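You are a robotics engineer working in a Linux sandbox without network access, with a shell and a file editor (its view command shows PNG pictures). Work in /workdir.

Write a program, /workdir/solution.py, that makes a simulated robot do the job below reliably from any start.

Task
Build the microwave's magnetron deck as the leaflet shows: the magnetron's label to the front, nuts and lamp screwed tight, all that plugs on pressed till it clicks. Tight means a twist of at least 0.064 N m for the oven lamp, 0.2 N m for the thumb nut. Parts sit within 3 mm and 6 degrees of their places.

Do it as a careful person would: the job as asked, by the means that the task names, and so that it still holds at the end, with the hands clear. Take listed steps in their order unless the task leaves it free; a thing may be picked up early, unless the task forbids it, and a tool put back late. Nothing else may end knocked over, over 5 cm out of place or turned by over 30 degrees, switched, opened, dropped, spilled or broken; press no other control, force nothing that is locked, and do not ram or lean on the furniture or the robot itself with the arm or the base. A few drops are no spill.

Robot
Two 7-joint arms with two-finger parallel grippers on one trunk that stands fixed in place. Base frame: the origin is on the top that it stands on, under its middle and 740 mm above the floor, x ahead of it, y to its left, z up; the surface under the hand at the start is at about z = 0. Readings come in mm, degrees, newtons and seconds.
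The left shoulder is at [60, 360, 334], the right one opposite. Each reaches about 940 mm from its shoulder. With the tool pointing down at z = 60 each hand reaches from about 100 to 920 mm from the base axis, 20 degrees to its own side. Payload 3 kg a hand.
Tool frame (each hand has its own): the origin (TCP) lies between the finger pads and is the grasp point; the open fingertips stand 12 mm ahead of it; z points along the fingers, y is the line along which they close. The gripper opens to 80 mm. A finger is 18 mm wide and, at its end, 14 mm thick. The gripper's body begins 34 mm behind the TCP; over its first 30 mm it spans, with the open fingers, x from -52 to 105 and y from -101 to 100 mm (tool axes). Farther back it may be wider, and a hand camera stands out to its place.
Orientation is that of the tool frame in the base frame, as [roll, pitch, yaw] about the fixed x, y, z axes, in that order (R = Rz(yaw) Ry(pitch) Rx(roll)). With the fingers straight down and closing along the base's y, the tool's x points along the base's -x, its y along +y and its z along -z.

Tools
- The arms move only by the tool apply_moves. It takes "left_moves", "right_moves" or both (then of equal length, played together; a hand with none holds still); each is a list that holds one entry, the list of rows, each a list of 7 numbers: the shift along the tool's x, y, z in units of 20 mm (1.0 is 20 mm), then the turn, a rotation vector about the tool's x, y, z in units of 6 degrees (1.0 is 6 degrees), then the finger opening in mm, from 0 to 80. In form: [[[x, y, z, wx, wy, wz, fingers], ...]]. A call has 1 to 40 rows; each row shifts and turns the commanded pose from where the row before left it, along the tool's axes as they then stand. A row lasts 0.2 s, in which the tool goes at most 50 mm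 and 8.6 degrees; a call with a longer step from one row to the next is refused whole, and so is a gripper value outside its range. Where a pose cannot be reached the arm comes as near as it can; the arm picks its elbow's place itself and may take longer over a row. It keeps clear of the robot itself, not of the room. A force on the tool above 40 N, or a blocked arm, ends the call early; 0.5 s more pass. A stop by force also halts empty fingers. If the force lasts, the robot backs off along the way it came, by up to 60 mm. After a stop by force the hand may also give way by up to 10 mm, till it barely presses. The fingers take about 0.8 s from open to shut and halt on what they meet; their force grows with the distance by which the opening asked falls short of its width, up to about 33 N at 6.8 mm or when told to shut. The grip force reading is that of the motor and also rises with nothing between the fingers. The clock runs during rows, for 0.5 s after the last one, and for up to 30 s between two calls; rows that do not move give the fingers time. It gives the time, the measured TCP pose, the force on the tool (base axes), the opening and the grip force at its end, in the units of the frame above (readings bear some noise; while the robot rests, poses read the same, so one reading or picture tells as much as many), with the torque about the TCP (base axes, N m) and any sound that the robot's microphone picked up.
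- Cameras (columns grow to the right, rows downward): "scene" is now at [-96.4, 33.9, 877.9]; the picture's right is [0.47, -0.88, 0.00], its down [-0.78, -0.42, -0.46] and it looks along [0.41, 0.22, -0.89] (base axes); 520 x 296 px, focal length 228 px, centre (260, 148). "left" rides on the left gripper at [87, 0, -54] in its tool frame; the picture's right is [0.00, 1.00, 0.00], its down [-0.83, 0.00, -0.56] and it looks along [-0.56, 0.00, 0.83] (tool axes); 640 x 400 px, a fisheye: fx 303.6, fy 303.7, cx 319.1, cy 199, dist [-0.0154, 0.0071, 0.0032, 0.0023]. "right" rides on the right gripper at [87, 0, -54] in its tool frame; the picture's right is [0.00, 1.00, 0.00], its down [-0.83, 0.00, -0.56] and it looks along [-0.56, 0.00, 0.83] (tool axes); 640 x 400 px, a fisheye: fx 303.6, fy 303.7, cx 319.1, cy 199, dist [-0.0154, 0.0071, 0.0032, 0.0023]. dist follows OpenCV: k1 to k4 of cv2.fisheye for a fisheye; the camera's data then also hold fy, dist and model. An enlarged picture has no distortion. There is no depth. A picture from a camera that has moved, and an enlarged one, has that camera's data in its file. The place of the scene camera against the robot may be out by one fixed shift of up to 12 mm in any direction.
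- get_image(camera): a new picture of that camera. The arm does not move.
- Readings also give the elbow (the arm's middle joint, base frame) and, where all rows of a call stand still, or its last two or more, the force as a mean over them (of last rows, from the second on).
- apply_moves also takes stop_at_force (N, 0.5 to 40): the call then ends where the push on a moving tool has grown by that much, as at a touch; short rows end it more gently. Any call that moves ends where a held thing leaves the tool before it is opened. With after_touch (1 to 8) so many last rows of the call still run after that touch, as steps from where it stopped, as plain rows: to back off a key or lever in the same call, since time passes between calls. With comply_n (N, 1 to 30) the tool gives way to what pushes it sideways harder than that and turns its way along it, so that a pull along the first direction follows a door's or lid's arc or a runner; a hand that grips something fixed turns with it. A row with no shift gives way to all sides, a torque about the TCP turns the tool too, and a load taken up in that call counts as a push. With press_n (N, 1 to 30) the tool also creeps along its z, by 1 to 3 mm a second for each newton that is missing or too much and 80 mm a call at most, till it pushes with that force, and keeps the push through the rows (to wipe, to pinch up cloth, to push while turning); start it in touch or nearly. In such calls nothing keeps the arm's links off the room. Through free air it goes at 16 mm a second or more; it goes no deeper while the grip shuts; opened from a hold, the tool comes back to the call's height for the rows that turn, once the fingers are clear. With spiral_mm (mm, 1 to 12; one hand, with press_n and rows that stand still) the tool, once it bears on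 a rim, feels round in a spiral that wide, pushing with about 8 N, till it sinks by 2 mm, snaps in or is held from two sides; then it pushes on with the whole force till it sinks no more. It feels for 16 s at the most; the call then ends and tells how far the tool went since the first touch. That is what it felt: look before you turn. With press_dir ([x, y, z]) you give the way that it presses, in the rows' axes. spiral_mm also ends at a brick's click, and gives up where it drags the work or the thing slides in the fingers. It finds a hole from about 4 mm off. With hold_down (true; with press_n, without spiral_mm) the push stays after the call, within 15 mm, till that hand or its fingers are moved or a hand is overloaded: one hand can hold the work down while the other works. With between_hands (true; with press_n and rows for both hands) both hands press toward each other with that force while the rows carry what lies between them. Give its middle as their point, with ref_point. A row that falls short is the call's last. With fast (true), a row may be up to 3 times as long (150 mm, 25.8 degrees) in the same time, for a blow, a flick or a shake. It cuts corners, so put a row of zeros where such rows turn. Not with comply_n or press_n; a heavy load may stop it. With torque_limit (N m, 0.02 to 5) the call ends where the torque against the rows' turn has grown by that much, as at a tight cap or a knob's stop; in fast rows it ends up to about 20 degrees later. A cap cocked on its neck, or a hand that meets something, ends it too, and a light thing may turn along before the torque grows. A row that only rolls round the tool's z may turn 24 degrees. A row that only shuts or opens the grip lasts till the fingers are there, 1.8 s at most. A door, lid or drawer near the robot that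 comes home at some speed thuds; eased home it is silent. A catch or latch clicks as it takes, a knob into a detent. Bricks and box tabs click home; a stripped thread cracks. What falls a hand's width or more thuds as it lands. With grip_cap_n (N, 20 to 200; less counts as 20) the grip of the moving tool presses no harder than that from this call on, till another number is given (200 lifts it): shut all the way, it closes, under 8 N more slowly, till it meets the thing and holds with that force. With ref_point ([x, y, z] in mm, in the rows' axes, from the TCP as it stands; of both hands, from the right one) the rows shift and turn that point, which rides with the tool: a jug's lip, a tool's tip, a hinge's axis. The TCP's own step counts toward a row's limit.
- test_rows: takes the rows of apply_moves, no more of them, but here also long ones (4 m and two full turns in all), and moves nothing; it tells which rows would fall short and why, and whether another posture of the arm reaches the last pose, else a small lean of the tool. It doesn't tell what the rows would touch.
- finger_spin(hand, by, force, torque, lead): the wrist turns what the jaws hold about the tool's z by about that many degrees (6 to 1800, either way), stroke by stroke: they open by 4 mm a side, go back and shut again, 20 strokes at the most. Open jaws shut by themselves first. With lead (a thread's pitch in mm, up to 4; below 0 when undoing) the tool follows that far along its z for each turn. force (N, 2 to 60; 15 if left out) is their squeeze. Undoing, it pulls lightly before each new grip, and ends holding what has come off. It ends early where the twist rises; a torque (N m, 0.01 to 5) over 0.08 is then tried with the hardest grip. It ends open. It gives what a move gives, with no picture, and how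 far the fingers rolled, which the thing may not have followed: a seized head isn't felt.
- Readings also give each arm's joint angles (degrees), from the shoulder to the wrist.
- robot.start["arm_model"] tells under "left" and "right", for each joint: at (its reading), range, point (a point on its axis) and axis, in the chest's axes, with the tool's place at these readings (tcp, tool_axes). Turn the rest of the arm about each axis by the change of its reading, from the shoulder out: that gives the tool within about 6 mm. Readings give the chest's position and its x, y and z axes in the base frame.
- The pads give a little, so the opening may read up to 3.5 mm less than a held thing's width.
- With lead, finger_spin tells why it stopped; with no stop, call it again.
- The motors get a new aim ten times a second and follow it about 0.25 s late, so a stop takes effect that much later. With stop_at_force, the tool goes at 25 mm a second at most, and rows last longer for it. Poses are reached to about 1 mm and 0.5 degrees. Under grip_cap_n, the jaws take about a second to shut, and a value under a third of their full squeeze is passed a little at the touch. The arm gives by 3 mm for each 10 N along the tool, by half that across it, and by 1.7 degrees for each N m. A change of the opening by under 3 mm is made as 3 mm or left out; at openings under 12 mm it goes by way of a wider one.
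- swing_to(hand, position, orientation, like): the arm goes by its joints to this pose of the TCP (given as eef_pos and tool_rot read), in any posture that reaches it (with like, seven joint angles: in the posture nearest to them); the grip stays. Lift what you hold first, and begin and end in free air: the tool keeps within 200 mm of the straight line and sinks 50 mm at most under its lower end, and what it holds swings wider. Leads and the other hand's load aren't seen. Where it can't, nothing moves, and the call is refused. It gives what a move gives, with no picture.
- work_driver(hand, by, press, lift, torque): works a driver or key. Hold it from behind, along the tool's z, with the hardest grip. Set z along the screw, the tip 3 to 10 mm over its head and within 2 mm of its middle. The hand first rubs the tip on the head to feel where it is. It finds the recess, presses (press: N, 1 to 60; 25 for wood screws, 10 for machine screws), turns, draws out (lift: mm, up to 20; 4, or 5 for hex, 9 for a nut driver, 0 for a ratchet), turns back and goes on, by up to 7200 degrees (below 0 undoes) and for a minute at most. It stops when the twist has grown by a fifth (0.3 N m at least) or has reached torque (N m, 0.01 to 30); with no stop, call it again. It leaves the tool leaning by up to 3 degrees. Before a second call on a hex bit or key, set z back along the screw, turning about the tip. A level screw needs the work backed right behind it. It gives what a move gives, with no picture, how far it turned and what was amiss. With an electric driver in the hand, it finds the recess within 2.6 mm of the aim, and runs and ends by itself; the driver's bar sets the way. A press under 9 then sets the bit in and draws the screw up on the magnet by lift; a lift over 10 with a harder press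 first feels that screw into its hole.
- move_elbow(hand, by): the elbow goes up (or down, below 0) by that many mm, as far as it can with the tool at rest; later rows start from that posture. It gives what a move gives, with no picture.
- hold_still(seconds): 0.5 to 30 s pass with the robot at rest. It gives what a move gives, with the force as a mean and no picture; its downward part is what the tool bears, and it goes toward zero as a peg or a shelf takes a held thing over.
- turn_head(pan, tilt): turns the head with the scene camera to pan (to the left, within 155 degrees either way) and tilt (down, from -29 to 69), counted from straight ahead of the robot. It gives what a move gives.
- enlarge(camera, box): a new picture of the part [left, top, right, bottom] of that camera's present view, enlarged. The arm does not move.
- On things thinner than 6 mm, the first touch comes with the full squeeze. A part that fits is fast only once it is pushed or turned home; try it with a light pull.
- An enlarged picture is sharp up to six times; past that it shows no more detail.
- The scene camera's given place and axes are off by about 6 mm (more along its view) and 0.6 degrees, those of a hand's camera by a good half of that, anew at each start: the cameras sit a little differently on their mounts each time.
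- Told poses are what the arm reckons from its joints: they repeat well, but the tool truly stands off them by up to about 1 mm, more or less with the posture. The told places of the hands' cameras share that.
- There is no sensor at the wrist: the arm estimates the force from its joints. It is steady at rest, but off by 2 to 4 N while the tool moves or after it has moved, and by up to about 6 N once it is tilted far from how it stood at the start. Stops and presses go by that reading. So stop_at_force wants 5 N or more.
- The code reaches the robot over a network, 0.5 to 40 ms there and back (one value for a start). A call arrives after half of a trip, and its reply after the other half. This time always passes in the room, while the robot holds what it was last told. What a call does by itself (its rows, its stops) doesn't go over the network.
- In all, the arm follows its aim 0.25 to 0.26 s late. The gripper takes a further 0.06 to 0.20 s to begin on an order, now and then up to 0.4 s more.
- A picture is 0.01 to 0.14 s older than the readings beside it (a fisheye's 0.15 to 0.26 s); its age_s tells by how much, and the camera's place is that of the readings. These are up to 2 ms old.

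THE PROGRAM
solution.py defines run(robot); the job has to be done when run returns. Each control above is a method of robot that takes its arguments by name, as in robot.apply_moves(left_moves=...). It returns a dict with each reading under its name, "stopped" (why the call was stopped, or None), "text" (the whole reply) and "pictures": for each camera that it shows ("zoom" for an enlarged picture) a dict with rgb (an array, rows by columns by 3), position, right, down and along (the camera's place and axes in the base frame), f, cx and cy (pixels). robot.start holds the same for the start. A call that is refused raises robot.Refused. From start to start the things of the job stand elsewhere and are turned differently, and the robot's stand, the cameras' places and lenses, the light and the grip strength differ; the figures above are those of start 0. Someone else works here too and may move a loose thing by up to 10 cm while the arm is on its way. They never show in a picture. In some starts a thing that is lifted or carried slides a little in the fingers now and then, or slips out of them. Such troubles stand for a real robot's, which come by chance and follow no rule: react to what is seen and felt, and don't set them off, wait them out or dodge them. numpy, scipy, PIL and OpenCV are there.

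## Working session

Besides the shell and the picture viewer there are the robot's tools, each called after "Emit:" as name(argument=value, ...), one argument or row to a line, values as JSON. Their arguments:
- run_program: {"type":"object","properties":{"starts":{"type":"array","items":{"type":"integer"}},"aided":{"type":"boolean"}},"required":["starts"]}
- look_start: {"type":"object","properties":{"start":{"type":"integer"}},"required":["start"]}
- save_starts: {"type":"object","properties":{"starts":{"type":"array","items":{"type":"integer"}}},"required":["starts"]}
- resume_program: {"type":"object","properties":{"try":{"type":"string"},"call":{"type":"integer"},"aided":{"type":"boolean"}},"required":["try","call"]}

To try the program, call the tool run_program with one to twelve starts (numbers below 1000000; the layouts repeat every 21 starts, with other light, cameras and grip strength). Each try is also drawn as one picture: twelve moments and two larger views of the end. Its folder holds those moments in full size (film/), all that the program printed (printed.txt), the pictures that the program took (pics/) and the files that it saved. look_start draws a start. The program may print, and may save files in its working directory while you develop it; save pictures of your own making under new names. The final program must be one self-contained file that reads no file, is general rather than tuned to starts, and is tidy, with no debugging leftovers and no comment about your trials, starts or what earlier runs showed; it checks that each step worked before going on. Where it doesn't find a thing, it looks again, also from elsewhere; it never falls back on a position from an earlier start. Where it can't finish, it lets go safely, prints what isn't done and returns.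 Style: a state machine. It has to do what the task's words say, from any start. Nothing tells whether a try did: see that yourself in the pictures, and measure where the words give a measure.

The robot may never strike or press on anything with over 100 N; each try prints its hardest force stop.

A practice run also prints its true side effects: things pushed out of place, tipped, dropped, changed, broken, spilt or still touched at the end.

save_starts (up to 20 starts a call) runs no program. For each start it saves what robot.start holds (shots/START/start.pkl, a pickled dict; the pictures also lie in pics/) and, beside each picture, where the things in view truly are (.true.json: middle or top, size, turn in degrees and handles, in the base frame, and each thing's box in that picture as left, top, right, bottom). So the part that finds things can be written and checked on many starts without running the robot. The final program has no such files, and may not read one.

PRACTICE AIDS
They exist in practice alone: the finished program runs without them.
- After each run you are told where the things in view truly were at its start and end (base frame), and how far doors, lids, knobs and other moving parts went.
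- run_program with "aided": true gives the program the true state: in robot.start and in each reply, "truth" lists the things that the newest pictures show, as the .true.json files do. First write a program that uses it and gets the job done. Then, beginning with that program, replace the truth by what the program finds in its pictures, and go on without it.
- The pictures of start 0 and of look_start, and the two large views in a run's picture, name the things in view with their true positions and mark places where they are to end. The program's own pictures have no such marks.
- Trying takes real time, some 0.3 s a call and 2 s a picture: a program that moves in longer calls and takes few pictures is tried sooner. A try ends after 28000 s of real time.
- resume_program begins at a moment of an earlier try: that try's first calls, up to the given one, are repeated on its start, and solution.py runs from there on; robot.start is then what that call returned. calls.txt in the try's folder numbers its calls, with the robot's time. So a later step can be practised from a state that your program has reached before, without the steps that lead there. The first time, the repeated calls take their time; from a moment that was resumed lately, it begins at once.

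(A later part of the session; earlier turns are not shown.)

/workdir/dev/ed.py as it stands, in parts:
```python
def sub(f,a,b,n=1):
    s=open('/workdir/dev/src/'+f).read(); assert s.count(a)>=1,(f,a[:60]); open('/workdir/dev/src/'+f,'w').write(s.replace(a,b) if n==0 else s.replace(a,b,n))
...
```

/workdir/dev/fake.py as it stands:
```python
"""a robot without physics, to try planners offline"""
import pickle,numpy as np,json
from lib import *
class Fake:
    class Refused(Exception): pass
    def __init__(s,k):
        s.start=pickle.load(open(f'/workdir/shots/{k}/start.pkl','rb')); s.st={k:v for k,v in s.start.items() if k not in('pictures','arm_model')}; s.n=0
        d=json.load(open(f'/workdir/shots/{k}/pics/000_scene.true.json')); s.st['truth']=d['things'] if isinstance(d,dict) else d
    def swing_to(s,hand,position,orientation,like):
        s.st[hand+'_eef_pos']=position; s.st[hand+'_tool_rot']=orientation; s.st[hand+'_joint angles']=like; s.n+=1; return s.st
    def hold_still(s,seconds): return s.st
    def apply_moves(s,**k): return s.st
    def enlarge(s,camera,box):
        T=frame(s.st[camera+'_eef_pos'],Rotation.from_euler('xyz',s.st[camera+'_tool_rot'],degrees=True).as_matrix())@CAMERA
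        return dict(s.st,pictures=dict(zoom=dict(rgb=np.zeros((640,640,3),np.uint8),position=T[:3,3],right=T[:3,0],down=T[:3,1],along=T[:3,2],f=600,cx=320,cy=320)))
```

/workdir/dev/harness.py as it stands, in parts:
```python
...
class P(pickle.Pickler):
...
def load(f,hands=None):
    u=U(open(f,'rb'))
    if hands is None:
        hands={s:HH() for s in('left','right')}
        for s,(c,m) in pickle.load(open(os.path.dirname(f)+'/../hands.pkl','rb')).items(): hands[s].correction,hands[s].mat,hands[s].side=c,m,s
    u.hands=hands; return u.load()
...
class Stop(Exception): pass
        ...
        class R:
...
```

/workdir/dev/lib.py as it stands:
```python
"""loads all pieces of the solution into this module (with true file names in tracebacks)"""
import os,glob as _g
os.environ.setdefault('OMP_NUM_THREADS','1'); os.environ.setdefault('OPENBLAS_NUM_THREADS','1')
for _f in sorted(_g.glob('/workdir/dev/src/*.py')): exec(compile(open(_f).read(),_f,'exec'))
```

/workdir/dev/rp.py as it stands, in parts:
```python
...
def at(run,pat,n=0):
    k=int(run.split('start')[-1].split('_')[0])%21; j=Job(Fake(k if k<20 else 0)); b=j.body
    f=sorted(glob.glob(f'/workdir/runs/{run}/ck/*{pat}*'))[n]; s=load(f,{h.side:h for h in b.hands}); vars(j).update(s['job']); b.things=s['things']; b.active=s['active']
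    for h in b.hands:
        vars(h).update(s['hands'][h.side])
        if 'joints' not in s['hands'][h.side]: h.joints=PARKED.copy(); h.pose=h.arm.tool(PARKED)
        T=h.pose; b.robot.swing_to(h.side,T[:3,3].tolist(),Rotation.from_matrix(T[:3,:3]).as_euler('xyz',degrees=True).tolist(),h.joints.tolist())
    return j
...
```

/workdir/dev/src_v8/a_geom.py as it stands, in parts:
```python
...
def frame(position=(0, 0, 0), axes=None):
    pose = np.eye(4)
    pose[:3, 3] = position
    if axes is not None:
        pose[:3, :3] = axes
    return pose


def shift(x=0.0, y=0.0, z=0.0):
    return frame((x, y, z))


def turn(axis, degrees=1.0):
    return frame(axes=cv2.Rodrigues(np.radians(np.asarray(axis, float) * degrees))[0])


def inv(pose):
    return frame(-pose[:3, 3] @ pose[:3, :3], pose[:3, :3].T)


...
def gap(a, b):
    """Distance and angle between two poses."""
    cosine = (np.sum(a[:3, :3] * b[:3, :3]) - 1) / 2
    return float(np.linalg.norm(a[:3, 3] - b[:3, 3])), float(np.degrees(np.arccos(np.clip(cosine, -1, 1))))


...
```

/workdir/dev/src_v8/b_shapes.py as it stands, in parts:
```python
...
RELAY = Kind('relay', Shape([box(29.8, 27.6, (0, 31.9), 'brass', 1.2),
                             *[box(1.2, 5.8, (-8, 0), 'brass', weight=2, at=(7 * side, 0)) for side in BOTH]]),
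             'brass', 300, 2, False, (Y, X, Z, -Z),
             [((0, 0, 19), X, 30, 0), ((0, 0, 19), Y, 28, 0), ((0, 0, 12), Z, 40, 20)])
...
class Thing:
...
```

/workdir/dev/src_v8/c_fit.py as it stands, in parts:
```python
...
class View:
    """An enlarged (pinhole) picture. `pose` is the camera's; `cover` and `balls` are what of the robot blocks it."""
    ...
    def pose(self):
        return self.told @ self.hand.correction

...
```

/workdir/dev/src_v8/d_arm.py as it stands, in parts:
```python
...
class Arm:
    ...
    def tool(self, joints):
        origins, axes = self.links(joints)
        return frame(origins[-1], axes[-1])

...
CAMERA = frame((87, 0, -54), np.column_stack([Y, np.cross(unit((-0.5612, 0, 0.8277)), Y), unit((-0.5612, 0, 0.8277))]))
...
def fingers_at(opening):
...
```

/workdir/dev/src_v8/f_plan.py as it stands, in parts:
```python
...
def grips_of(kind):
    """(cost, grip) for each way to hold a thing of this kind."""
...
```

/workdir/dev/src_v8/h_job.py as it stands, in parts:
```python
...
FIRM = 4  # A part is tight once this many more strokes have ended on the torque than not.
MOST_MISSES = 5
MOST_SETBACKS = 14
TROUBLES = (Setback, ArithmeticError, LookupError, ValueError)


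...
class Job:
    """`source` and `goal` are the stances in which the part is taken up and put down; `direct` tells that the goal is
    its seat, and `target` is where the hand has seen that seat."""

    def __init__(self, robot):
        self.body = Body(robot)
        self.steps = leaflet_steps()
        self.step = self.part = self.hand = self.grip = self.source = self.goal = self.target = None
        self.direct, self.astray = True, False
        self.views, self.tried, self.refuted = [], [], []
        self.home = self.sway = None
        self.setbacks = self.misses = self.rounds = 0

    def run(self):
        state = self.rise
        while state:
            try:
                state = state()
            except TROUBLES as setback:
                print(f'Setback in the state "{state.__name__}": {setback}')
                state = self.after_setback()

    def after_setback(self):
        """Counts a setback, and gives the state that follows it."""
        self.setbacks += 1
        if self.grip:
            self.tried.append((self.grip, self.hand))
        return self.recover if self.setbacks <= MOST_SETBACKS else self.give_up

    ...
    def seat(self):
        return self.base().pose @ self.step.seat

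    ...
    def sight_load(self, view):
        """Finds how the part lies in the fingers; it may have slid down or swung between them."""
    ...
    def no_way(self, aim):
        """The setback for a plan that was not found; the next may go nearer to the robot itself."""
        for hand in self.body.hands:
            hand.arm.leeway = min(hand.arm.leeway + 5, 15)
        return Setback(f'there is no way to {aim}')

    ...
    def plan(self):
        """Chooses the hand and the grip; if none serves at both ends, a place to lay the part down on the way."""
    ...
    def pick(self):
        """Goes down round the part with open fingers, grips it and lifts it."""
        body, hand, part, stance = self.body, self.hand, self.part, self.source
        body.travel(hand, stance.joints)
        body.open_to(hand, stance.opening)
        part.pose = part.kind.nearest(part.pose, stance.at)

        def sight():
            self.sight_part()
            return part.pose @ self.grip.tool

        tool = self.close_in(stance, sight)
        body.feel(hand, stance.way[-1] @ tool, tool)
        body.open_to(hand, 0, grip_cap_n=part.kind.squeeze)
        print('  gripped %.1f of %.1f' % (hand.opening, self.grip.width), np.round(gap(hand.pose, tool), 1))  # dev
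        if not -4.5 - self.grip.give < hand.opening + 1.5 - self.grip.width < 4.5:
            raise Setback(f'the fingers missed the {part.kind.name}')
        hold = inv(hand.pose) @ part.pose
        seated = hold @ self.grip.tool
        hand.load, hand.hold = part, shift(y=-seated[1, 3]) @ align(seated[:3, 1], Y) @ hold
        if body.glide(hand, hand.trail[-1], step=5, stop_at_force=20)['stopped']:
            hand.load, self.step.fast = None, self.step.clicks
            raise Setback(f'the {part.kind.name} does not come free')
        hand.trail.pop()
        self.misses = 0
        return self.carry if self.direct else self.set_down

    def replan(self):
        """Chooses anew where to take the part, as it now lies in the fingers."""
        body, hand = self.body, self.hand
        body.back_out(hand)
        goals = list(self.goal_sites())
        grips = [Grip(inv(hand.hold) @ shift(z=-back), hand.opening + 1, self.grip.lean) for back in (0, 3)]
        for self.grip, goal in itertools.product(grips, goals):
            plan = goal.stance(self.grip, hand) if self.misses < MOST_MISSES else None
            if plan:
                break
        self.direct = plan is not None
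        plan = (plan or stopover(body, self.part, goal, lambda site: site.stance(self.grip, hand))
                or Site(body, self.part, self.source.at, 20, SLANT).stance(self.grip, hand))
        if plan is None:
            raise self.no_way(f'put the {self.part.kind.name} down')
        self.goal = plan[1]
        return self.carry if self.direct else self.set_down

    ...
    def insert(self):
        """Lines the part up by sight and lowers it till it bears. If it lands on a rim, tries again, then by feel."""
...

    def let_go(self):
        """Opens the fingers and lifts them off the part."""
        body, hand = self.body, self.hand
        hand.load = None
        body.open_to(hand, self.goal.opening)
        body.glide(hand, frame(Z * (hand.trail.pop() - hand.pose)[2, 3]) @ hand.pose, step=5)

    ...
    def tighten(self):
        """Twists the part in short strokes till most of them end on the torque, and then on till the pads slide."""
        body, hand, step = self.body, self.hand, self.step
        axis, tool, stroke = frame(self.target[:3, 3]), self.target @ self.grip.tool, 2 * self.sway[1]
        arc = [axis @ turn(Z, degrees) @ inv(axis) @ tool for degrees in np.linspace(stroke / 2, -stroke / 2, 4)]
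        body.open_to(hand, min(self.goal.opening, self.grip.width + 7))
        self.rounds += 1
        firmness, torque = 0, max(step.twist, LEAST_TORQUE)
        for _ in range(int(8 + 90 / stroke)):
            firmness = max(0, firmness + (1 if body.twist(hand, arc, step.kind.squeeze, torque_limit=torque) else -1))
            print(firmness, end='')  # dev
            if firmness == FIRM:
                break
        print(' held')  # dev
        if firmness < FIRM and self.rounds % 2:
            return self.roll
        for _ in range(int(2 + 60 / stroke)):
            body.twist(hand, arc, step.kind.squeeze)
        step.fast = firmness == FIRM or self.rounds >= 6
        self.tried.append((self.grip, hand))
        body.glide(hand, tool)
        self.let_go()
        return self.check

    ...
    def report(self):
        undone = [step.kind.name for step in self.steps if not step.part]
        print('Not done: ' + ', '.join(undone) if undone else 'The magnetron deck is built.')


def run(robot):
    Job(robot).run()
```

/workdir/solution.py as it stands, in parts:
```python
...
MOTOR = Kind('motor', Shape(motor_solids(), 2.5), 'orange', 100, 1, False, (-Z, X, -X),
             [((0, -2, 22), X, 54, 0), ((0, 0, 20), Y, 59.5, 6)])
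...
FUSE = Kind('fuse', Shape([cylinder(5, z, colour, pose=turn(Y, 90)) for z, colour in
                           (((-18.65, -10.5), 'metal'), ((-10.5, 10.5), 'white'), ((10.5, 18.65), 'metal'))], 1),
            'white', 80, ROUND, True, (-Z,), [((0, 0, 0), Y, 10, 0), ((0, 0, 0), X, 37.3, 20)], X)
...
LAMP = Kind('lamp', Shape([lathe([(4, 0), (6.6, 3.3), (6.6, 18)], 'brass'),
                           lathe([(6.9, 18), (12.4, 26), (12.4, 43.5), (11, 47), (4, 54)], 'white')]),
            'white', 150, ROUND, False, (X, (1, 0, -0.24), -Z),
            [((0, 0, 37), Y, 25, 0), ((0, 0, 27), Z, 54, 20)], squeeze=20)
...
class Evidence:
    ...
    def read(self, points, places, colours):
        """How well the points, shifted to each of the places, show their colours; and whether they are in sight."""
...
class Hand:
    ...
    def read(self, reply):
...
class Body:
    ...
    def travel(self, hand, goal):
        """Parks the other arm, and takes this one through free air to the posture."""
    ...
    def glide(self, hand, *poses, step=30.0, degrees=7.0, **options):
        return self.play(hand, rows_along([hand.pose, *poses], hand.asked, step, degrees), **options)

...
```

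```bash
cd /workdir; ls runs/031_start90/pics | tail -8; tail -32 runs/031_start90/calls.txt | tr '\n' ';'; grep -n "def feel" -A12 dev/src/e_body.py; grep -n "def glide" -A14 dev/src/e_body.py; python3 - <<'E'
import os
from PIL import Image
d='/workdir/runs/031_start90/pics/'
f=sorted([x for x in os.listdir(d) if x.endswith('.png') and 'zoom' in x], key=lambda x:int(x.split('_')[0]))[-4:]
print(f)
ims=[Image.open(d+x).convert('RGB') for x in f]
W=Image.new('RGB',(1400,1000))
for i,im in enumerate(ims):
    im.thumbnail((700,500)); W.paste(im,(i%2*700,i//2*500))
W.save('/tmp/l90.png')
E
```

```text
985_zoom.json
985_zoom.png
989_zoom.json
989_zoom.png
993_zoom.json
993_zoom.png
998_zoom.json
998_zoom.png
1056 2061.2 s hold_still;1057 2061.2 s enlarge;1058 2065.5 s swing_to;1059 2068.2 s swing_to;1060 2070.7 s swing_to;1061 2073.0 s swing_to;1062 2075.3 s swing_to;1063 2076.6 s apply_moves;1064 2077.6 s hold_still;1065 2077.6 s enlarge;1066 2077.7 s test_rows;1067 2079.4 s apply_moves;1068 2080.4 s hold_still;1069 2080.4 s enlarge;1070 2080.6 s test_rows;1071 2081.3 s apply_moves;1072 2082.8 s apply_moves;1073 2084.1 s apply_moves;1074 2085.6 s apply_moves;1075 2086.9 s apply_moves;1076 2089.6 s swing_to;1077 2091.9 s swing_to;1078 2093.8 s swing_to;1079 2095.8 s swing_to;1080 2096.8 s hold_still;1081 2096.8 s enlarge;1082 2109.4 s apply_moves;1083 2110.6 s apply_moves;1084 2112.7 s apply_moves;1085 2116.0 s swing_to;1086 2119.3 s swing_to;1087 2120.0 s swing_to;184:    def feel(self, hand, *poses):
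185-        """Glides slowly in among the things, through what should be free air, and notes the way back."""
186-        self.ensure_reach(hand, *poses)
187-        for pose in poses:
188-            hand.trail.append(hand.pose)
189-            for _ in range(2):
190-                self.glide(hand, pose, step=5, degrees=2, stop_at_force=10)
191-                if gap(hand.pose, pose)[0] < 3:
192-                    break
193-            else:
194-                hand.arm.shunned.append(hand.joints)
195-                raise Setback('the hand met something')
196-
172:    def glide(self, hand, *poses, step=30.0, degrees=7.0, **options):
173-        return self.play(hand, rows_along([hand.pose, *poses], hand.asked, step, degrees), **options)
174-
175-    def ensure_reach(self, hand, *poses):
176-        """Asks the robot whether the tool can go straight from pose to pose."""
177-        rows = rows_along([hand.pose, *poses], hand.asked, 40, 20)[:40]
178-        text = self.call('test_rows', **{hand.side + '_moves': [rows]})['text']
179-        if 'fall short' in text:
180-            hand.arm.shunned.append(hand.joints)
181-            hand.arm.leeway -= 5
182-            raise Setback(text)
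183-
184-    def feel(self, hand, *poses):
185-        """Glides slowly in among the things, through what should be free air, and notes the way back."""
186-        self.ensure_reach(hand, *poses)
['1124_zoom.png', '1132_zoom.png', '1136_zoom.png', '1148_zoom.png']
```

View /tmp/l90.png

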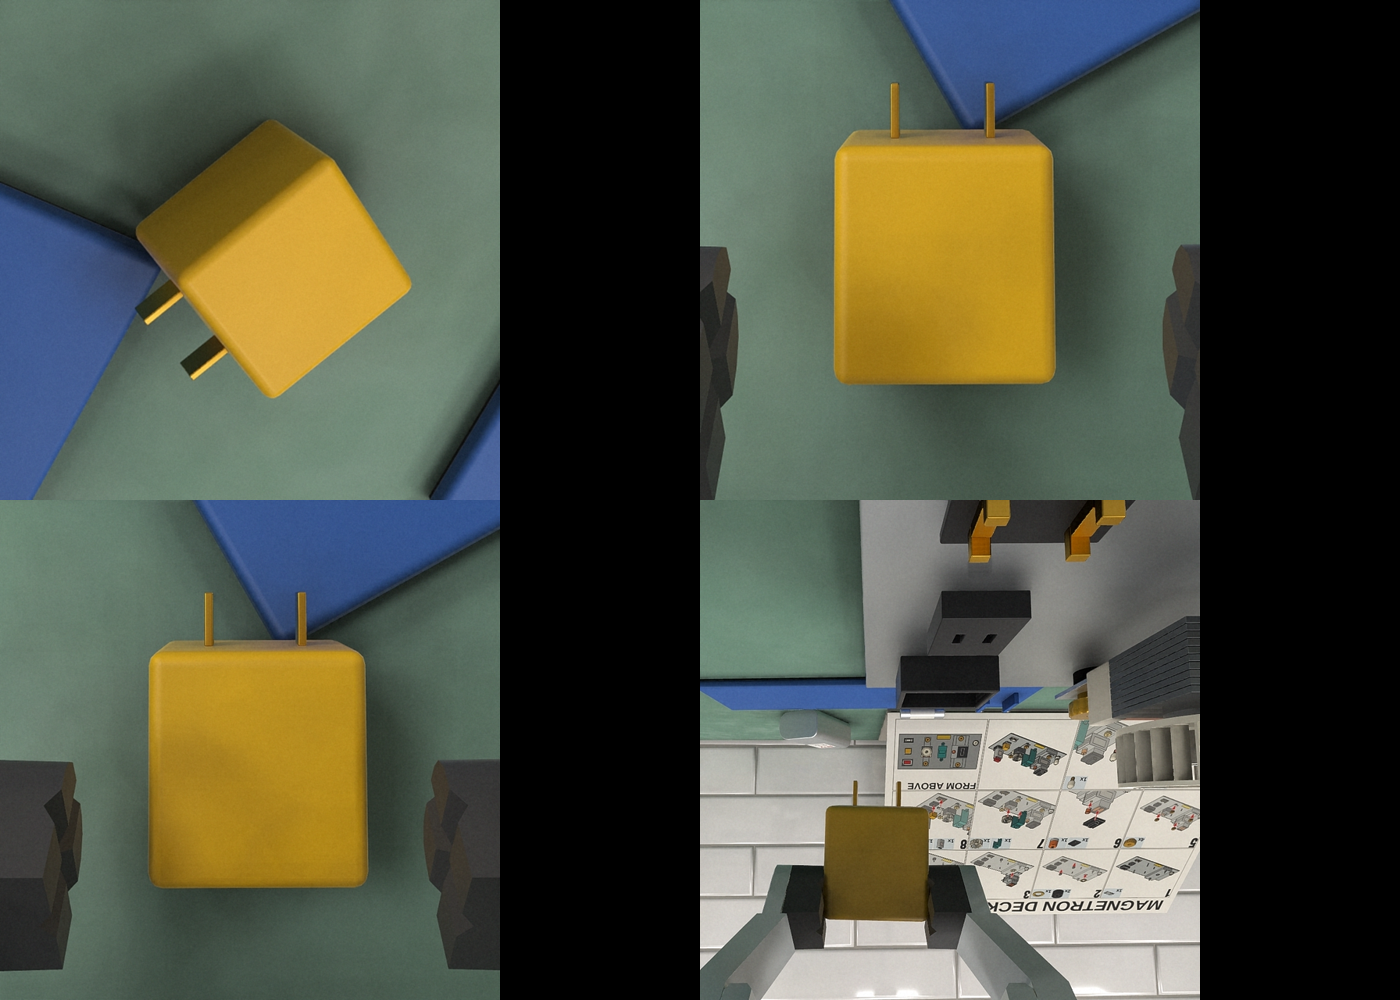

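```bash
cd /workdir/dev; cat rp.py | head -40; cat harness.py | head -60; grep -l "" ../runs/0{28,29,30}_start*/log.txt 2>/dev/null | tr '\n' ' '; cat ../runs/031_start90/pics/1148_zoom.json | tr -d ' \n' | cut -c1-600; echo; cat ../runs/031_start90/pics/1136_zoom.json | tr -d ' \n' | cut -c1-600
```

```text
import sys,glob,time,re
from lib import *
from fake import Fake
from harness import load
np.set_printoptions(suppress=True,linewidth=200)
def at(run,pat,n=0):
    k=int(run.split('start')[-1].split('_')[0])%21; j=Job(Fake(k if k<20 else 0)); b=j.body
    f=sorted(glob.glob(f'/workdir/runs/{run}/ck/*{pat}*'))[n]; s=load(f,{h.side:h for h in b.hands}); vars(j).update(s['job']); b.things=s['things']; b.active=s['active']
    for h in b.hands:
        vars(h).update(s['hands'][h.side])
        if 'joints' not in s['hands'][h.side]: h.joints=PARKED.copy(); h.pose=h.arm.tool(PARKED)
        T=h.pose; b.robot.swing_to(h.side,T[:3,3].tolist(),Rotation.from_matrix(T[:3,:3]).as_euler('xyz',degrees=True).tolist(),h.joints.tolist())
    return j
def why(j):
    b=j.body; src=Site(b,j.part,j.part.pose,max(20,j.step.entry+4),SLANT)
    for name,site in [('src',src)]+[('goal',g) for g in j.goal_sites()]:
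        for h in b.hands:
            t=time.time(); gs=grips_of(j.part.kind); opts=[(g,i) for _,g in gs for _,i in site.options(g,h)]; fits=[(g,i) for g,i in opts if site.fit(g,i)]
            ok=[(g,i) for g,i in fits[::1+len(fits)//60] if site.stance_in(g,h,i)]
            print(name,h.side,len(gs),len(opts),len(fits),len(ok),sorted({(int(g.width),g.lean) for g,i in ok}),'%.0fs'%(time.time()-t))
"""dev wrapper: logs, checkpoints (ck/NN.pkl at each choose), pictures with overlays; resumes by time_s"""
import sys,time,pickle,os,glob,traceback,json
import lib
from lib import *
KINDS={k.name:k for k in vars(lib).values() if isinstance(k,Kind)}; KINDS.update({k.name:k for k in TRAYS})
class P(pickle.Pickler):
    def persistent_id(s,o):
        if isinstance(o,Kind): return ('f',[k for k in np.arange(0,810)/10 if False] or float(o.shape.solids[0].points[:,1].max()*-2)) if o.name=='fingers' else ('k',o.name)
        if isinstance(o,Hand): return ('h',o.side)
class U(pickle.Unpickler):
    def persistent_load(s,p): return KINDS[p[1]] if p[0]=='k' else fingers_at(round(p[1],1)) if p[0]=='f' else s.hands[p[1]]
def dump(o,f):
    with open(f,'wb') as h: P(h).dump(o)
class HH: pass
def load(f,hands=None):
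    u=U(open(f,'rb'))
    if hands is None:
        hands={s:HH() for s in('left','right')}
        for s,(c,m) in pickle.load(open(os.path.dirname(f)+'/../hands.pkl','rb')).items(): hands[s].correction,hands[s].mat,hands[s].side=c,m,s
    u.hands=hands; return u.load()
TN={'magnetron deck':'deck','mesh gasket':'gasket','fan motor':'motor','air duct':'duct','rubber grommet':'grommet','thumb nut':'nut','thermal cutout':'cutout','filter box lid':'lid','blower wheel':'wheel','cartridge fuse':'fuse','power relay':'relay','terminal boot':'boot','oven lamp':'lamp'}
def truth(job,b):
    p=job.part; ts=[t for t in getattr(b,'truth',None) or [] if TN.get(t['name'],t['name'])==p.kind.name]
    if ts:
        t=min(ts,key=lambda t:np.linalg.norm(t['centre']-p.middle)); print('  TRUE',np.array(t['centre']),'yaw',t['yaw'],'tilt',t['tilt'],'mine',(p.middle-t['centre']).round(1),'yaw %.0f'%np.degrees(np.arctan2(p.pose[1,0],p.pose[0,0])) if p.kind.fold<3 else '')
class Stop(Exception): pass
def drive(robot,stop=lambda job,state:False,patch=None,resume=None):
    out=sys.stdout; sys.stdout=open('log.txt','w',buffering=1); os.makedirs('ck',exist_ok=True); os.makedirs('v',exist_ok=True)
    np.set_printoptions(suppress=True,linewidth=200)
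    t=robot.start['time_s']; saved=None; cv2.setNumThreads(1)
    if t>0:
        fs=sorted([f for f in sorted(glob.glob('/workdir/runs/*start%s/ck/*.pkl'%os.getcwd().split('start')[-1])) if not resume or all(w in f for w in resume.split())],key=lambda f:-abs(float(f.split('_')[-1][:-4])-t)); print('time',t)
        st=pickle.load(open('/workdir/shots/1/start.pkl','rb')); robot_start=dict(robot.start); 
        lens=pickle.load(open(os.path.dirname(fs[-1])+'/../lens.pkl','rb')); robot_start.update(lens)
        class R:
            start=robot_start
            def __getattr__(s,n): return getattr(robot,n)
        job=Job(R()); b=job.body; saved=load(fs[-1],{h.side:h for h in b.hands}); print('resumed',fs[-1])
        for h in b.hands: vars(h).update({k:v for k,v in saved['hands'][h.side].items() if k not in('joints','pose')})
        b.things,b.active=saved['things'],saved['active']; fresh=job.steps; vars(job).update(saved['job'])
        for a in job.steps:
            n=min((n for n in fresh if n.kind is a.kind),key=lambda n:gap(n.seat,a.seat)[0])
            for k,v in vars(n).items():
                if k not in('part','fast') or not hasattr(a,k): setattr(a,k,v)
    else:
        job=Job(robot); b=job.body; lens=dict(arm_model=robot.start['arm_model'],pictures={s:{k:robot.start['pictures'][s][k] for k in('f','cx','cy')} for s in('left','right')})
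    pickle.dump(lens,open('lens.pkl','wb'))
    call=b.call; clock=[t,0]; texts=open('texts.txt','w',buffering=1)
    def c(n,**k):
        try: r=call(n,**k)
        except Setback as e:
            texts.write('REFUSED %s %s %s\n'%(n,k,e)); print('  REFUSED',n,e,*([np.round(k['like']),'from',np.round([h for h in b.hands if h.side==k['hand']][0].joints),np.round(k['position']),np.round([h for h in b.hands if h.side==k['hand']][0].pose[:3,3])] if n=='swing_to' else [])); raise
        clock[0]=r.get('time_s',clock[0]); b.reply=r
        if n=='enlarge': b.truth=r.get('truth')
        extra=[l for l in r['text'].split('\n') if not l.startswith(('left_','right_','time_s','chest','head','truth','left joints allow','right joints allow'))]
        texts.write('%.2f %s %s | %s\n'%(clock[0],n,{a:v for a,v in k.items() if 'moves' not in a and a not in('position','orientation','like')},' / '.join(extra)[:400]))
        return r
    b.call=c; pic=b.picture
    def p(*a,**k):
        v=pic(*a,**k); clock[1]+=1; print('  [v%d]'%clock[1],end=''); dump((v,[Thing(x.kind,x.pose) for x in b.things if x is not v.hand.load]),'v/%d.pkl'%clock[1]); return v
../runs/028_start21/log.txt ../runs/028_start22/log.txt ../runs/028_start25/log.txt ../runs/028_start29/log.txt ../runs/028_start31/log.txt ../runs/028_start33/log.txt ../runs/028_start34/log.txt ../runs/028_start35/log.txt ../runs/028_start39/log.txt ../runs/028_start40/log.txt ../runs/029_start31/log.txt ../runs/029_start35/log.txt ../runs/029_start39/log.txt ../runs/029_start44/log.txt ../runs/029_start45/log.txt ../runs/029_start49/log.txt ../runs/029_start51/log.txt ../runs/029_start53/log.txt ../runs/029_start57/log.txt ../runs/029_start59/log.txt ../runs/030_start35/log.txt ../runs/030_start45/log.txt ../runs/030_start51/log.txt ../runs/030_start53/log.txt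 ../runs/030_start57/log.txt ../runs/030_start59/log.txt {"position":[175.8,-86.3,94.9],"right":[-0.0221,0.9998,0.0038],"down":[0.0815,-0.002,0.9966],"along":[0.9964,0.0224,-0.0815],"f":437.9,"cx":215.4,"cy":347.7,"age_s":0.175}

{"position":[426.3,-241.8,149.8],"right":[0.8989,-0.4381,-0.0037],"down":[-0.4137,-0.8459,-0.3364],"along":[0.1442,0.304,-0.9417],"f":1095.2,"cx":303.2,"cy":34.1,"age_s":0.191}
```

```bash
cd /workdir/dev; sed -n 1,131p src/e_body.py; sed -n 230,250p src/e_body.py
```

```text
# ---------------------------------------------------------------------------
# Moving and looking
# ---------------------------------------------------------------------------

WIDE = 80.0
MARGIN = 18.0
BITE = 2.9
PARKED = np.array([0.0, -35, -70, 115, -30, 80, 19])
AIM = CAMERA @ turn(X, 8)


class Setback(Exception):
    """A step did not go as planned."""


class Refusal(Setback):
    """The robot declined a call."""


class DeadEnd(Setback):
    """The arm found no way to a posture."""


def cheapest(options, rate, least=0.0):
    """The result with the lowest cost. Options are (first cost, option); `rate` gives (further cost, result) or None."""
    best = None
    for cost, option in sorted(options, key=lambda entry: entry[0]):
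        if best and cost + least >= best[0]:
            break
        rated = rate(option)
        if rated and (best is None or cost + rated[0] < best[0]):
            best = (cost + rated[0], rated[1])
    return best


def rows_along(poses, opening, step=30.0, degrees=8.0):
    """Rows that take the tool straight from pose to pose, by at most `step` and `degrees` each."""
    rows = []
    for start, end in itertools.pairwise(poses):
        distance, turned = gap(start, end)
        count = max(1, int(np.ceil(max(distance / step, turned / degrees))))
        for a, b in itertools.pairwise(blend(start, end, k / count) for k in range(count + 1)):
            change = inv(a) @ b
            rows.append([*(change[:3, 3] / 20).tolist(), *(rotvec(change) / 6).tolist(), float(opening)])
    return rows


def still_rows(count, opening):
    return [[0.0] * 6 + [float(opening)]] * count


class Hand:
    """`load` is the thing it holds, `hold` that thing's pose in the tool's frame, `trail` its way back to free air."""

    def __init__(self, side, start):
        self.side = side
        self.arm = Arm(side, start['arm_model'][side]['range'])
        self.lens = {key: start['pictures'][side][key] for key in ('f', 'cx', 'cy')}
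        self.correction = np.eye(4)
        self.mat = None
        self.asked = WIDE
        self.load = self.hold = None
        self.trail = []
        self.passed = deque(maxlen=12)
        self.read(start)

    def read(self, reply):
        turned = Rotation.from_euler('xyz', reply[self.side + '_tool_rot'], degrees=True)
        self.pose = frame(reply[self.side + '_eef_pos'], turned.as_matrix())
        self.joints = np.array(reply[self.side + '_joint angles'], float)
        self.opening = float(reply[self.side + '_opening'])
        self.force = np.array(reply[self.side + '_force'], float)
        self.torque = np.array(reply[self.side + '_torque'], float)
        if self.load:
            self.load.pose = self.pose @ self.hold


class Body:
    """The robot, and the things that it knows of."""

    def __init__(self, robot):
        self.robot = robot
        self.hands = [Hand(side, robot.start) for side in ('left', 'right')]
        self.active = self.hands[0]
        self.things = []
        self.clicked = False
        self.random = np.random.default_rng(0)

    def call(self, control, **arguments):
        try:
            reply = getattr(self.robot, control)(**arguments)
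        except self.robot.Refused as refusal:
            raise Refusal(f'{control} was refused: {refusal}') from None
        if 'left_eef_pos' in reply:
            for hand in self.hands:
                hand.read(reply)
        self.clicked |= any(sound in str(reply.get('heard')) for sound in ('snap', 'click'))
        for hand in self.hands:
            if hand.load and (hand.opening < 3 or 'left the tool' in str(reply.get('stopped'))):
                self.let_fall(hand)
                raise Setback('the part slipped out of the fingers')
        return reply

    def let_fall(self, hand):
        """Puts the hand's load where it comes to rest if it falls straight down."""
        thing, hand.load = hand.load, None
        below = Spot([other for other in self.things if other is not thing], thing.middle * [1, 1, 0] + 60 * Z)
        points = move(thing.pose, thing.kind.shape.outline)
        fall = next(drop for drop in itertools.count(0, 2) if below.distance(points - Z * (drop + 2)).min() < -1)
        thing.pose = shift(z=-fall) @ thing.pose

    def known(self, kind):
        return [thing for thing in self.things if thing.kind is kind]

    def on_table(self, points, border=0.0):
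        """Which points lie over the table. The leaflet stands in its middle, at the back."""
        x, y, _ = np.moveaxis(move(inv(self.known(LEAFLET)[0].pose), points), -1, 0)
        back = np.where(np.abs(x) < 210, 10, 205)
        return (np.abs(x) < 750 - border) & (y < back - border / 2) & (points[..., 0] > border - 110)

    def other(self, hand):
        return self.hands[hand is self.hands[0]]

    def room(self, hand, load=None, hold=None):
        """What the hand has to keep clear of once the other is parked."""
        if load is None:
            load, hold = hand.load, hand.hold
        other = self.other(hand)
        return Room([thing for thing in self.things if thing is not load], hand.arm, other.arm.balls(PARKED),
                    None if load is None else move(hold, load.kind.shape.outline))

    def picture(self, hand, points, border=0.15, slop=0.6):
        """An enlarged picture of the points by the hand's camera."""
        self.call('hold_still', seconds=0.5)
        local = move(inv(hand.pose @ CAMERA @ hand.correction), points)
        off_axis = np.arctan2(np.linalg.norm(local[:, :2], axis=1), local[:, 2])[:, None]
        pixels = unit(local[:, :2]) * off_axis * hand.lens['f'] + [hand.lens['cx'], hand.lens['cy']]
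        low, high = np.clip([pixels.min(0), pixels.max(0)], 0, [640, 400])
        half = int(np.clip((high - low).max() * (0.5 + border), 55, 165))
        column, row = np.clip((low + high) / 2, half, [640 - half, 400 - half]).astype(int).tolist()
        reply = self.call('enlarge', camera=hand.side, box=[column - half, row - half, column + half, row + half])
        view = View(reply['pictures']['zoom'], hand)
        view.slop = slop
        view.cover = [Thing(fingers_at(round(hand.opening, 1)), hand.pose)]
        if hand.load:
            view.cover.append(Thing(hand.load.kind, hand.load.pose))
        other = self.other(hand)
        view.balls = np.vstack([hand.arm.balls(hand.joints)[:OUTER_ARM.start], other.arm.balls(other.joints)])
        return view

    def look(self, points, distance, rate_direction, hands=None, border=0.15):
        """Takes a camera to where it sees the points best, and returns its picture.
```

```bash
cd /workdir/dev; ls ../runs/029_start44/ck | sed -n 1,200p | tr '\n' ' ' | cut -c1-1500; echo; cat > /tmp/t90.py <<'E'
import sys; sys.path.insert(0,'/workdir/dev')
from rp import *
import json
from PIL import Image
import glob as G
fs=sorted(G.glob('/workdir/runs/029_start44/ck/*plan*'))
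for n in range(len(fs)):
    j=at('029_start44','plan',n)
    if j.step.kind is RELAY: break
b=j.body; j.plan(); h=j.hand
d='/workdir/runs/031_start90/pics/1148_zoom'
pic=json.load(open(d+'.json')); pic['rgb']=np.array(Image.open(d+'.png').convert('RGB'))
cam=frame(pic['position'],np.column_stack([pic['right'],pic['down'],pic['along']]))
from scipy.spatial.transform import Rotation as R
cam[:3,:3]=R.from_matrix(cam[:3,:3]).as_matrix()
keep=h.pose.copy()
for c,g in grips_of(RELAY):
    if abs(g.lean)!=51: continue
    h.pose=cam@inv(CAMERA); P=h.pose@inv(g.tool)
    if P[2,2]<0.95: continue
    h.correction=np.eye(4); h.opening=g.width-1.5; h.load=j.part; h.hold=inv(g.tool); j.part.pose=P
    v=View(pic,h); v.slop=.1; v.cover=[Thing(fingers_at(round(h.opening,1)),h.pose),Thing(RELAY,P)]; v.balls=np.zeros((0,4))+0
    print(g.width,g.lean,g.tool[:3,3].round(1),P[:3,3].round(),end='')
    try: j.sight_load(v)
    except Exception as e: print('ERR',e); continue
    print(' gap',np.round(gap(inv(h.hold),g.tool),1))
E
time python3 /tmp/t90.py
```

```text
003_make_room_99.60.pkl 004_recover_159.00.pkl 005_locate_161.70.pkl 006_recover_174.10.pkl 007_make_room_174.10.pkl 008_settle_174.10.pkl 009_choose_174.10.pkl 010_study_174.10.pkl 011_plan_186.40.pkl 012_pick_186.40.pkl 013_carry_229.60.pkl 014_insert_237.80.pkl 015_press_247.30.pkl 016_check_250.50.pkl 017_settle_253.90.pkl 018_choose_253.90.pkl 019_study_253.90.pkl 020_plan_275.40.pkl 021_pick_275.40.pkl 022_carry_291.70.pkl 023_insert_299.70.pkl 024_press_309.70.pkl 025_check_312.90.pkl 026_settle_316.30.pkl 027_choose_316.30.pkl 028_study_316.30.pkl 029_plan_332.10.pkl 030_pick_332.10.pkl 031_carry_355.00.pkl 032_insert_362.60.pkl 033_press_367.30.pkl 034_check_369.80.pkl 035_settle_373.80.pkl 036_choose_373.80.pkl 037_study_373.80.pkl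 038_plan_394.20.pkl 039_pick_394.20.pkl 040_carry_422.80.pkl 041_recover_426.20.pkl 042_study_426.20.pkl 043_recover_447.00.pkl 044_search_447.00.pkl 045_choose_498.10.pkl 046_study_498.10.pkl 047_plan_515.10.pkl 048_pick_515.10.pkl 049_carry_542.10.pkl 050_insert_557.30.pkl 051_retry_564.90.pkl 052_insert_566.20.pkl 053_press_574.10.pkl 054_check_577.00.pkl 055_settle_582.00.pkl 056_choose_582.00.pkl 057_study_582.00.pkl 058_plan_596.70.pkl 059_pick_596.70.pkl 060_carry_626.40.pkl 061_insert_640.20.pkl 062_press_648.20.pkl 063_check_651.00.pkl 064_settle_655.00.pkl 065_choose_655.00.pkl 066_study_655.00.pkl 067_plan_670.60.pkl 068_pick_670.60.pkl 069_carry_722.00.pkl 070_insert_732.80.pkl 071_press_738.30.pkl 072_check_742.90.pkl 073_scr

  plan 28.4 right lean 135 width 30 direct False open 44 44 way 2 2
30 -51 [ 0.   1.6 20.3] [274. -84. 109.]  in hand 0.21 (0.05, next 0.21) [ 9.2 -0.   7.2] [-1.4  0.1 -0. ] gap [11.6  1.4]
30 -51 [ 0.   3.9 22.1] [276. -84. 107.]  in hand 0.25 (0.06, next 0.25) [9.  0.6 7.3] [ -1.3 -19.6   0.9] gap [11.6 19.6]
30 -51 [ 0.   6.2 24. ] [279. -84. 105.]  in hand 0.19 (0.08, next 0.19) [9.  0.4 6.8] [-0.7  1.5  0.6] gap [0. 0.]
30 -51 [ 0.   8.5 25.9] [281. -84. 103.]  in hand 0.19 (0.15, next 0.19) [6.4 0.3 5. ] [-1.8 -8.2  0.6] gap [0. 0.]
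30 -51 [ 0.  10.9 27.8] [283. -84. 101.]  in hand 0.21 (0.19, next 0.21) [3.3 0.5 2.7] [-1.2 -6.4  0.9] gap [4.3 6.6]
30 -51 [ 0.  13.2 29.7] [286. -84.  99.]  in hand 0.26 (0.21, next 0.26) [ 3.4 -0.1  2.8] [ -1.1 -20.8   0.5] gap [ 4.4 20.9]
28 -51 [-1.6  0.  20.3] [274. -84. 109.]  in hand 0.21 (0.07, next 0.21) [10.1 -0.2  6.3] [-1.  -0.5  0.2] gap [11.9  1.1]
28 -51 [-3.9  0.  22.1] [276. -84. 107.]  in hand 0.22 (0.14, next 0.22) [10.   0.1  7.6] [ 0.3  0.6 -0.1] gap [12.6  0.7]
28 -51 [-6.2  0.  24. ] [279. -84. 105.]  in hand 0.24 (0.23, next 0.24) [ 9.  -0.2  7.3] [-1.2  1.  -0.5] gap [11.5  1.6]
28 -51 [-8.5  0.  25.9] [281. -84. 103.]  in hand 0.23 (0.21, next 0.23) [ 6.9 -0.2  5.5] [-1.2  0.5 -0.4] gap [8.8 1.4]
28 -51 [-10.9   0.   27.8] [283. -84. 101.]  in hand 0.35 (0.35, next 0.23) [-0.1  0.  -0.3] [ 0.7  1.2 -0.3] gap [0.3 1.4]
28 -51 [-13.2   0.   29.7] [286. -84.  99.]  in hand 0.28 (0.12, next 0.28) [2.9 0.3 2.5] [ -1.  -19.7   0.7] gap [ 3.8 19.7]
real	0m8.225s
user	0m7.839s
sys	0m0.195s
```

```bash
cd /workdir; python3 - <<'E'
import itertools
for s in (84,96):
    L=[l.split() for l in open(f'runs/031_start{s}/calls.txt')]
    out=[]
    for k,g in itertools.groupby(L,key=lambda l:l[3]):
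        g=list(g)
        if k=='apply_moves' and len(g)>20: out.append('%s:%d(%.0fs)'%(g[0][1],len(g),float(g[-1][1])-float(g[0][1])))
    print(s,*out)
E
grep -n "sway\|held\|centre" runs/032_start84/log.txt | cut -c1-200 | head; grep -n "sway\| held" runs/029_start51/log.txt | cut -c1-140| head -40; grep -n "def route" -A42 dev/src/d_arm.py
```

```text
84 756.5:196(475s) 1280.5:171(330s) 1659.0:171(336s) 2079.0:157(400s) 2508.0:47(98s) 2687.7:154(366s) 3090.1:136(273s) 3396.4:47(96s) 3575.9:154(373s) 3976.0:106(219s) 4651.7:36(44s) 5073.5:64(174s)
96 587.3:67(230s) 894.0:67(232s) 1217.1:68(210s) 1506.7:63(196s) 2463.2:61(186s)
108:  sway 2.2 right lean 0 (4.0, 6.0) open 39.5 way 2 z 15.0
112:  centre -0.7 26.2  centre -0.1 25.9  centre -0.1 25.9  centre -0.0 26.2tighten 3 nut t=592.10 real 2238 cpu 100
173:  sway 7.1 right lean 13 (4.0, 6.0) open 39.5 way 4 z 20.7
178:0101234 held
206:  sway 3.0 left lean 18 (4.0, 6.0) open 39.5 way 2 z 17.6
211:121010123212321 held
214:001000100012323 held
220:  sway 4.5 left lean -18 (4.0, 6.0) open 39.5 way 2 z 17.6
225:01001234 held
253:  sway 2.0 right lean 0 (4.0, 6.0) open 39.5 way 2 z 15.0
258:000010012121212 held
261:121212100100001 held
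267:  sway 3.7 right lean -18 (4.0, 6.0) open 39.5 way 2 z 17.6
272:1234 held
299:  sway 2.4 left lean 0 (4.0, 6.0) open 39.5 way 2 z 15.0
304:1234 held
214:    def route(self, start, end, margin, random, passed):
215-        """Postures by way of which the arm gets from start to end, or None. It has lately come through `passed`."""
216-        if self.passes(start, end, margin):
217-            return [end]
218-        raised = np.array([0, -25, 0, 130, 0, 75, 0])
219-        for spread, kept in ((20, margin), (45, margin), (45, margin * 0.7), (70, margin * 0.4)):
220-            stops = start + (end - start) * random.uniform(-0.1, 1.1, (400, 1))
221-            stops += (raised - stops) * [0, 1, 1, 1, 1, 1, 0] * random.uniform(0, spread / 60, (400, 1))
222-            stops += random.normal(0, spread, (400, 7)) * random.uniform(0.1, 0.8, (400, 1))
223-            stops = stops[self.arm.margin(stops) > 6]
224-            stops = np.vstack([start, end, *passed, *self.exits(start, kept, random), *self.exits(end, kept, random),
225-                               stops[self.clearance(stops) > kept + 5][:110]])
226-            lengths = np.linalg.norm((stops[:, None] - stops) * [1.5, 1.5, 1.2, 1.2, 0.8, 0.8, 0.4], axis=2) + 15
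227-            lengths[0, 1] = lengths[1, 0] = np.inf
228-            proven = set()
229-            for _ in range(400):
230-                before = dijkstra(lengths, indices=1, return_predecessors=True)[1]
231-                if before[0] < 0:
232-                    break
233-                way = [0]
234-                while way[-1] != 1:
235-                    way.append(before[way[-1]])
236-                for a, b in itertools.pairwise(way):
237-                    if (a, b) not in proven and not self.passes(stops[a], stops[b], kept):
238-                        lengths[a, b] = lengths[b, a] = np.inf
239-                        break
240-                    proven.add((a, b))
241-                else:
242-                    return list(stops[way[1:]])
243-        return None
244-
245-
246-class Spot:
247-    """The things around one place in their true shapes, against which the gripper is checked."""
248-
249-    def __init__(self, things, centre):
250-        points, planes = [np.zeros((1, 3))], [np.array([[0, 0, 1.0, 0]])]
251-        for thing in things:
252-            shape, local = thing.kind.shape, move(inv(thing.pose), centre)
253-            near = [s for s in shape.solids if s.distance(local) < 230]
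254-            planes += [solid.planes @ inv(thing.pose) for solid in near]
255-            if near:
256-                points.append(move(thing.pose, shape.wires[np.linalg.norm(shape.wires - local, axis=1) < 230]))
```

```bash
cd /workdir/dev; cat head.txt | head -40; grep -n "class Step" -B2 -A22 src/g_steps.py; grep -n "^import\|^from" -r src head.txt lib.py; grep -n "def play" -A8 src/e_body.py; cat ed.py; ls -d src_v*
```

```text
"""Builds the microwave's magnetron deck.

The hand cameras find the things by fitting models of their shapes to the pictures. A state machine (`Job`) then takes
the leaflet's steps in order: it looks at the part, picks it up, lines it up over its seat by sight, presses or screws it
home, and checks the result before it goes on.
"""

4-
5-@dataclass(eq=False)
6:class Step:
7-    """A part goes on its base at `seat` (in the base's frame).
8-
9-    entry: the height over the seat at which the two first meet.  bearing: the height at which it stops when rightly
10-    aimed and not pushed.  clicks: it is pressed home.  twist, lead: the torque in N m to which it is screwed, and its
11-    thread's pitch.  fast: it has clicked or come tight.
12-    """
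13-    kind: Kind
14-    base: Kind
15-    seat: np.ndarray
16-    entry: float
17-    bearing: float = 1.0
18-    clicks: bool = False
19-    twist: float = 0.0
20-    lead: float = 0.0
21-    part: Thing = None
22-    fast: bool = False
23-
24-
25-def leaflet_steps():
26-    return [*[Step(GROMMET, DECK, shift(65, 68 * side, 12), 32) for side in BOTH],
27-            Step(GASKET, DECK, shift(-110, 0, 36), 4, 2),
28-            Step(MAGNETRON, DECK, shift(-110, 0, 40.3), 20),
src/a_geom.py:1:import contextlib
src/a_geom.py:2:import heapq
src/a_geom.py:3:import itertools
src/a_geom.py:4:from collections import deque
src/a_geom.py:5:from dataclasses import dataclass, field
src/a_geom.py:6:from functools import cache, cached_property, lru_cache, reduce
src/a_geom.py:8:import cv2
src/a_geom.py:9:import numpy as np
src/a_geom.py:10:from scipy.sparse.csgraph import dijkstra
src/a_geom.py:11:from scipy.spatial import ConvexHull
src/a_geom.py:12:from scipy.spatial.transform import Rotation
lib.py:2:import os,glob as _g
165:    def play(self, hand, rows, **options):
166-        for first in range(0, len(rows), 40):
167-            reply = self.call('apply_moves', **{hand.side + '_moves': [rows[first:first + 40]]}, **options)
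168-            if reply['stopped']:
169-                break
170-        return reply
171-
172-    def glide(self, hand, *poses, step=30.0, degrees=7.0, **options):
173-        return self.play(hand, rows_along([hand.pose, *poses], hand.asked, step, degrees), **options)
def sub(f,a,b,n=1):
    s=open('/workdir/dev/src/'+f).read(); assert s.count(a)>=1,(f,a[:60]); open('/workdir/dev/src/'+f,'w').write(s.replace(a,b) if n==0 else s.replace(a,b,n))
def cut(f,a,b,new=''):
    s=open('/workdir/dev/src/'+f).read(); i=s.index(a); j=s.index(b,i); open('/workdir/dev/src/'+f,'w').write(s[:i]+new+s[j:])
src_v1
src_v2
src_v3
src_v4
src_v5
src_v6
src_v7
src_v8
```

```bash
cd /workdir/dev; python3 - <<'E'
from ed import *
sub('a_geom.py','import itertools\n','import itertools\nimport time\n')
sub('g_steps.py',"fast: it has clicked or come tight.\n","fast: it has clicked or come tight.  unsure: the pads slid on it before the torque was felt.\n")
sub('g_steps.py',"    fast: bool = False\n","    fast: bool = False\n    unsure: bool = False\n")
sub('h_job.py',"MOST_SETBACKS = 14\n","MOST_SETBACKS = 14\nTIME_LIMIT = 12700  # The seconds of real time after which the job is given up.\n")
sub('h_job.py','''its seat, and `target` is where the hand has seen that seat."""''','''its seat, and `target` is where the hand has seen that seat. `taken` is the tool's pose as it gripped the part."""''')
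sub('h_job.py',"self.source = self.goal = self.target = None","self.source = self.goal = self.target = self.taken = None")
sub('h_job.py','''        state = self.rise
        while state:
            try:
''','''        state, deadline = self.rise, time.monotonic() + TIME_LIMIT
        while state:
            if time.monotonic() > deadline:
                print('The time is up.')
                state, deadline = self.give_up, np.inf
            try:
''')
sub('h_job.py','''        hold = inv(hand.pose) @ part.pose
''','''        self.taken, hold = hand.pose, inv(hand.pose) @ part.pose
''')
sub('h_job.py','''            raise self.no_way(f'put the {self.part.kind.name} down')
''','''            return self.put_back
''')
sub('h_job.py','''    def let_go(self):
''','''    def put_back(self):
        """Takes a part that has no other place to go back by the way it was fetched, till it bears."""
        body, hand, self.goal = self.body, self.hand, self.source
        body.travel(hand, self.source.joints)
        for offset in [*self.source.way[1:], shift(z=-1)]:
            hand.trail.append(hand.pose)
            if body.glide(hand, offset @ self.taken, step=2, stop_at_force=10)['stopped']:
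                break
        self.let_go()
        raise self.no_way(f'bring the {self.part.kind.name} to its seat as it lay in the fingers')

    def let_go(self):
''')
sub('h_job.py',"        step.fast = firmness == FIRM or self.rounds >= 6\n","        step.unsure = firmness < FIRM\n        step.fast = not step.unsure or self.rounds >= 6\n")
sub('h_job.py',"""else 'The magnetron deck is built.')
""","""else 'The magnetron deck is built.')
        for step in self.steps:
            if step.part and step.unsure:
                print(f'A {step.kind.name} is as tight as the pads can turn it, but its twist could not be confirmed.')
""")
E
python3 build.py && awk 'length>125' ../solution.py; diff sol_031.py ../solution.py | grep -c '^[<>]'; python3 -m pyflakes ../solution.py 2>&1 | head; cat fake.py | head -50
cat > /tmp/tpb.py <<'E'
import sys; sys.path.insert(0,'/workdir/dev')
from rp import *
import glob as G
fs=sorted(G.glob('/workdir/runs/029_start44/ck/*_carry*'))
for n in range(len(fs)):
    j=at('029_start44','_carry',n)
    if j.step.kind in (RELAY,LAMP,MOTOR,FUSE):
      for sw in (-20,20):
        j=at('029_start44','_carry',n); b=j.body; h=j.hand
        j.taken=h.arm.tool(j.source.inner) if hasattr(j.source,'inner') else None
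        h.opening=j.grip.width-1.5
        try:
            rd=b.robot
            b.travel(h,j.goal.joints)
            h.hold=turn(Y,sw)@h.hold
            t=time.time(); s=j.replan(); print(j.step.kind.name,sw,j.grip.lean,s.__name__,'%.0fs'%(time.time()-t),end=' ')
            j.put_back()
        except Setback as e:
            print('->',e,h.load,len(h.trail),(j.part.pose-j.source.at)[:3,3].round(1),j.after_setback()().__name__,len(h.trail))
E
time timeout 200 python3 /tmp/tpb.py
```

```text
2578 lines
35
python3.13: No module named pyflakes
"""a robot without physics, to try planners offline"""
import pickle,numpy as np,json
from lib import *
class Fake:
    class Refused(Exception): pass
    def __init__(s,k):
        s.start=pickle.load(open(f'/workdir/shots/{k}/start.pkl','rb')); s.st={k:v for k,v in s.start.items() if k not in('pictures','arm_model')}; s.n=0
        d=json.load(open(f'/workdir/shots/{k}/pics/000_scene.true.json')); s.st['truth']=d['things'] if isinstance(d,dict) else d
    def swing_to(s,hand,position,orientation,like):
        s.st[hand+'_eef_pos']=position; s.st[hand+'_tool_rot']=orientation; s.st[hand+'_joint angles']=like; s.n+=1; return s.st
    def hold_still(s,seconds): return s.st
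    def apply_moves(s,**k): return s.st
    def enlarge(s,camera,box):
        T=frame(s.st[camera+'_eef_pos'],Rotation.from_euler('xyz',s.st[camera+'_tool_rot'],degrees=True).as_matrix())@CAMERA
        return dict(s.st,pictures=dict(zoom=dict(rgb=np.zeros((640,640,3),np.uint8),position=T[:3,3],right=T[:3,0],down=T[:3,1],along=T[:3,2],f=600,cx=320,cy=320)))
motor -20 0 carry 0s -> there is no way to bring the motor to its seat as it lay in the fingers None 1 [ -8.8  -1.1 177.1] study 0
motor 20 0 carry 0s -> there is no way to bring the motor to its seat as it lay in the fingers None 1 [  8.9   1.3 175.7] study 0
relay -20 58 set_down 1s -> there is no way to bring the relay to its seat as it lay in the fingers None 1 [-0.   1.9 59.6] study 0
relay 20 58 put_back 0s -> there is no way to bring the relay to its seat as it lay in the fingers None 1 [-0.  -6.1 41.9] study 0
fuse -20 0 set_down 0s -> there is no way to bring the fuse to its seat as it lay in the fingers None 1 [ 0.1 -1.9 80.4] study 0
fuse 20 0 set_down 0s -> there is no way to bring the fuse to its seat as it lay in the fingers None 1 [-0.1  1.5 80.2] study 0
lamp -20 68 set_down 22s -> there is no way to bring the lamp to its seat as it lay in the fingers None 1 [-0.3  0.1 64.7] study 0
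lamp 20 68 carry 0s -> there is no way to bring the lamp to its seat as it lay in the fingers None 1 [ 5.1 -1.2 36.3] study 0
real	0m29.782s
user	0m29.297s
sys	0m0.229s
```

```bash
cd /workdir; cp -r dev/src dev/src_v9; cp solution.py dev/sol_033.py; python3 -c "
import ast;ast.parse(open('solution.py').read())
import importlib.util as u; s=u.spec_from_file_location('sol','solution.py'); m=u.module_from_spec(s); import sys; sys.modules['sol']=m; s.loader.exec_module(m); print(m.run, m.TIME_LIMIT)"; grep -n "\btime\b" solution.py | head
```

```text
<function run at 0x7fbd915876a0> 12700
11:import time
1913:TIME_LIMIT = 12700  # The seconds of real time after which the job is given up.
1945:        state, deadline = self.rise, time.monotonic() + TIME_LIMIT
1947:            if time.monotonic() > deadline:
1948:                print('The time is up.')
```

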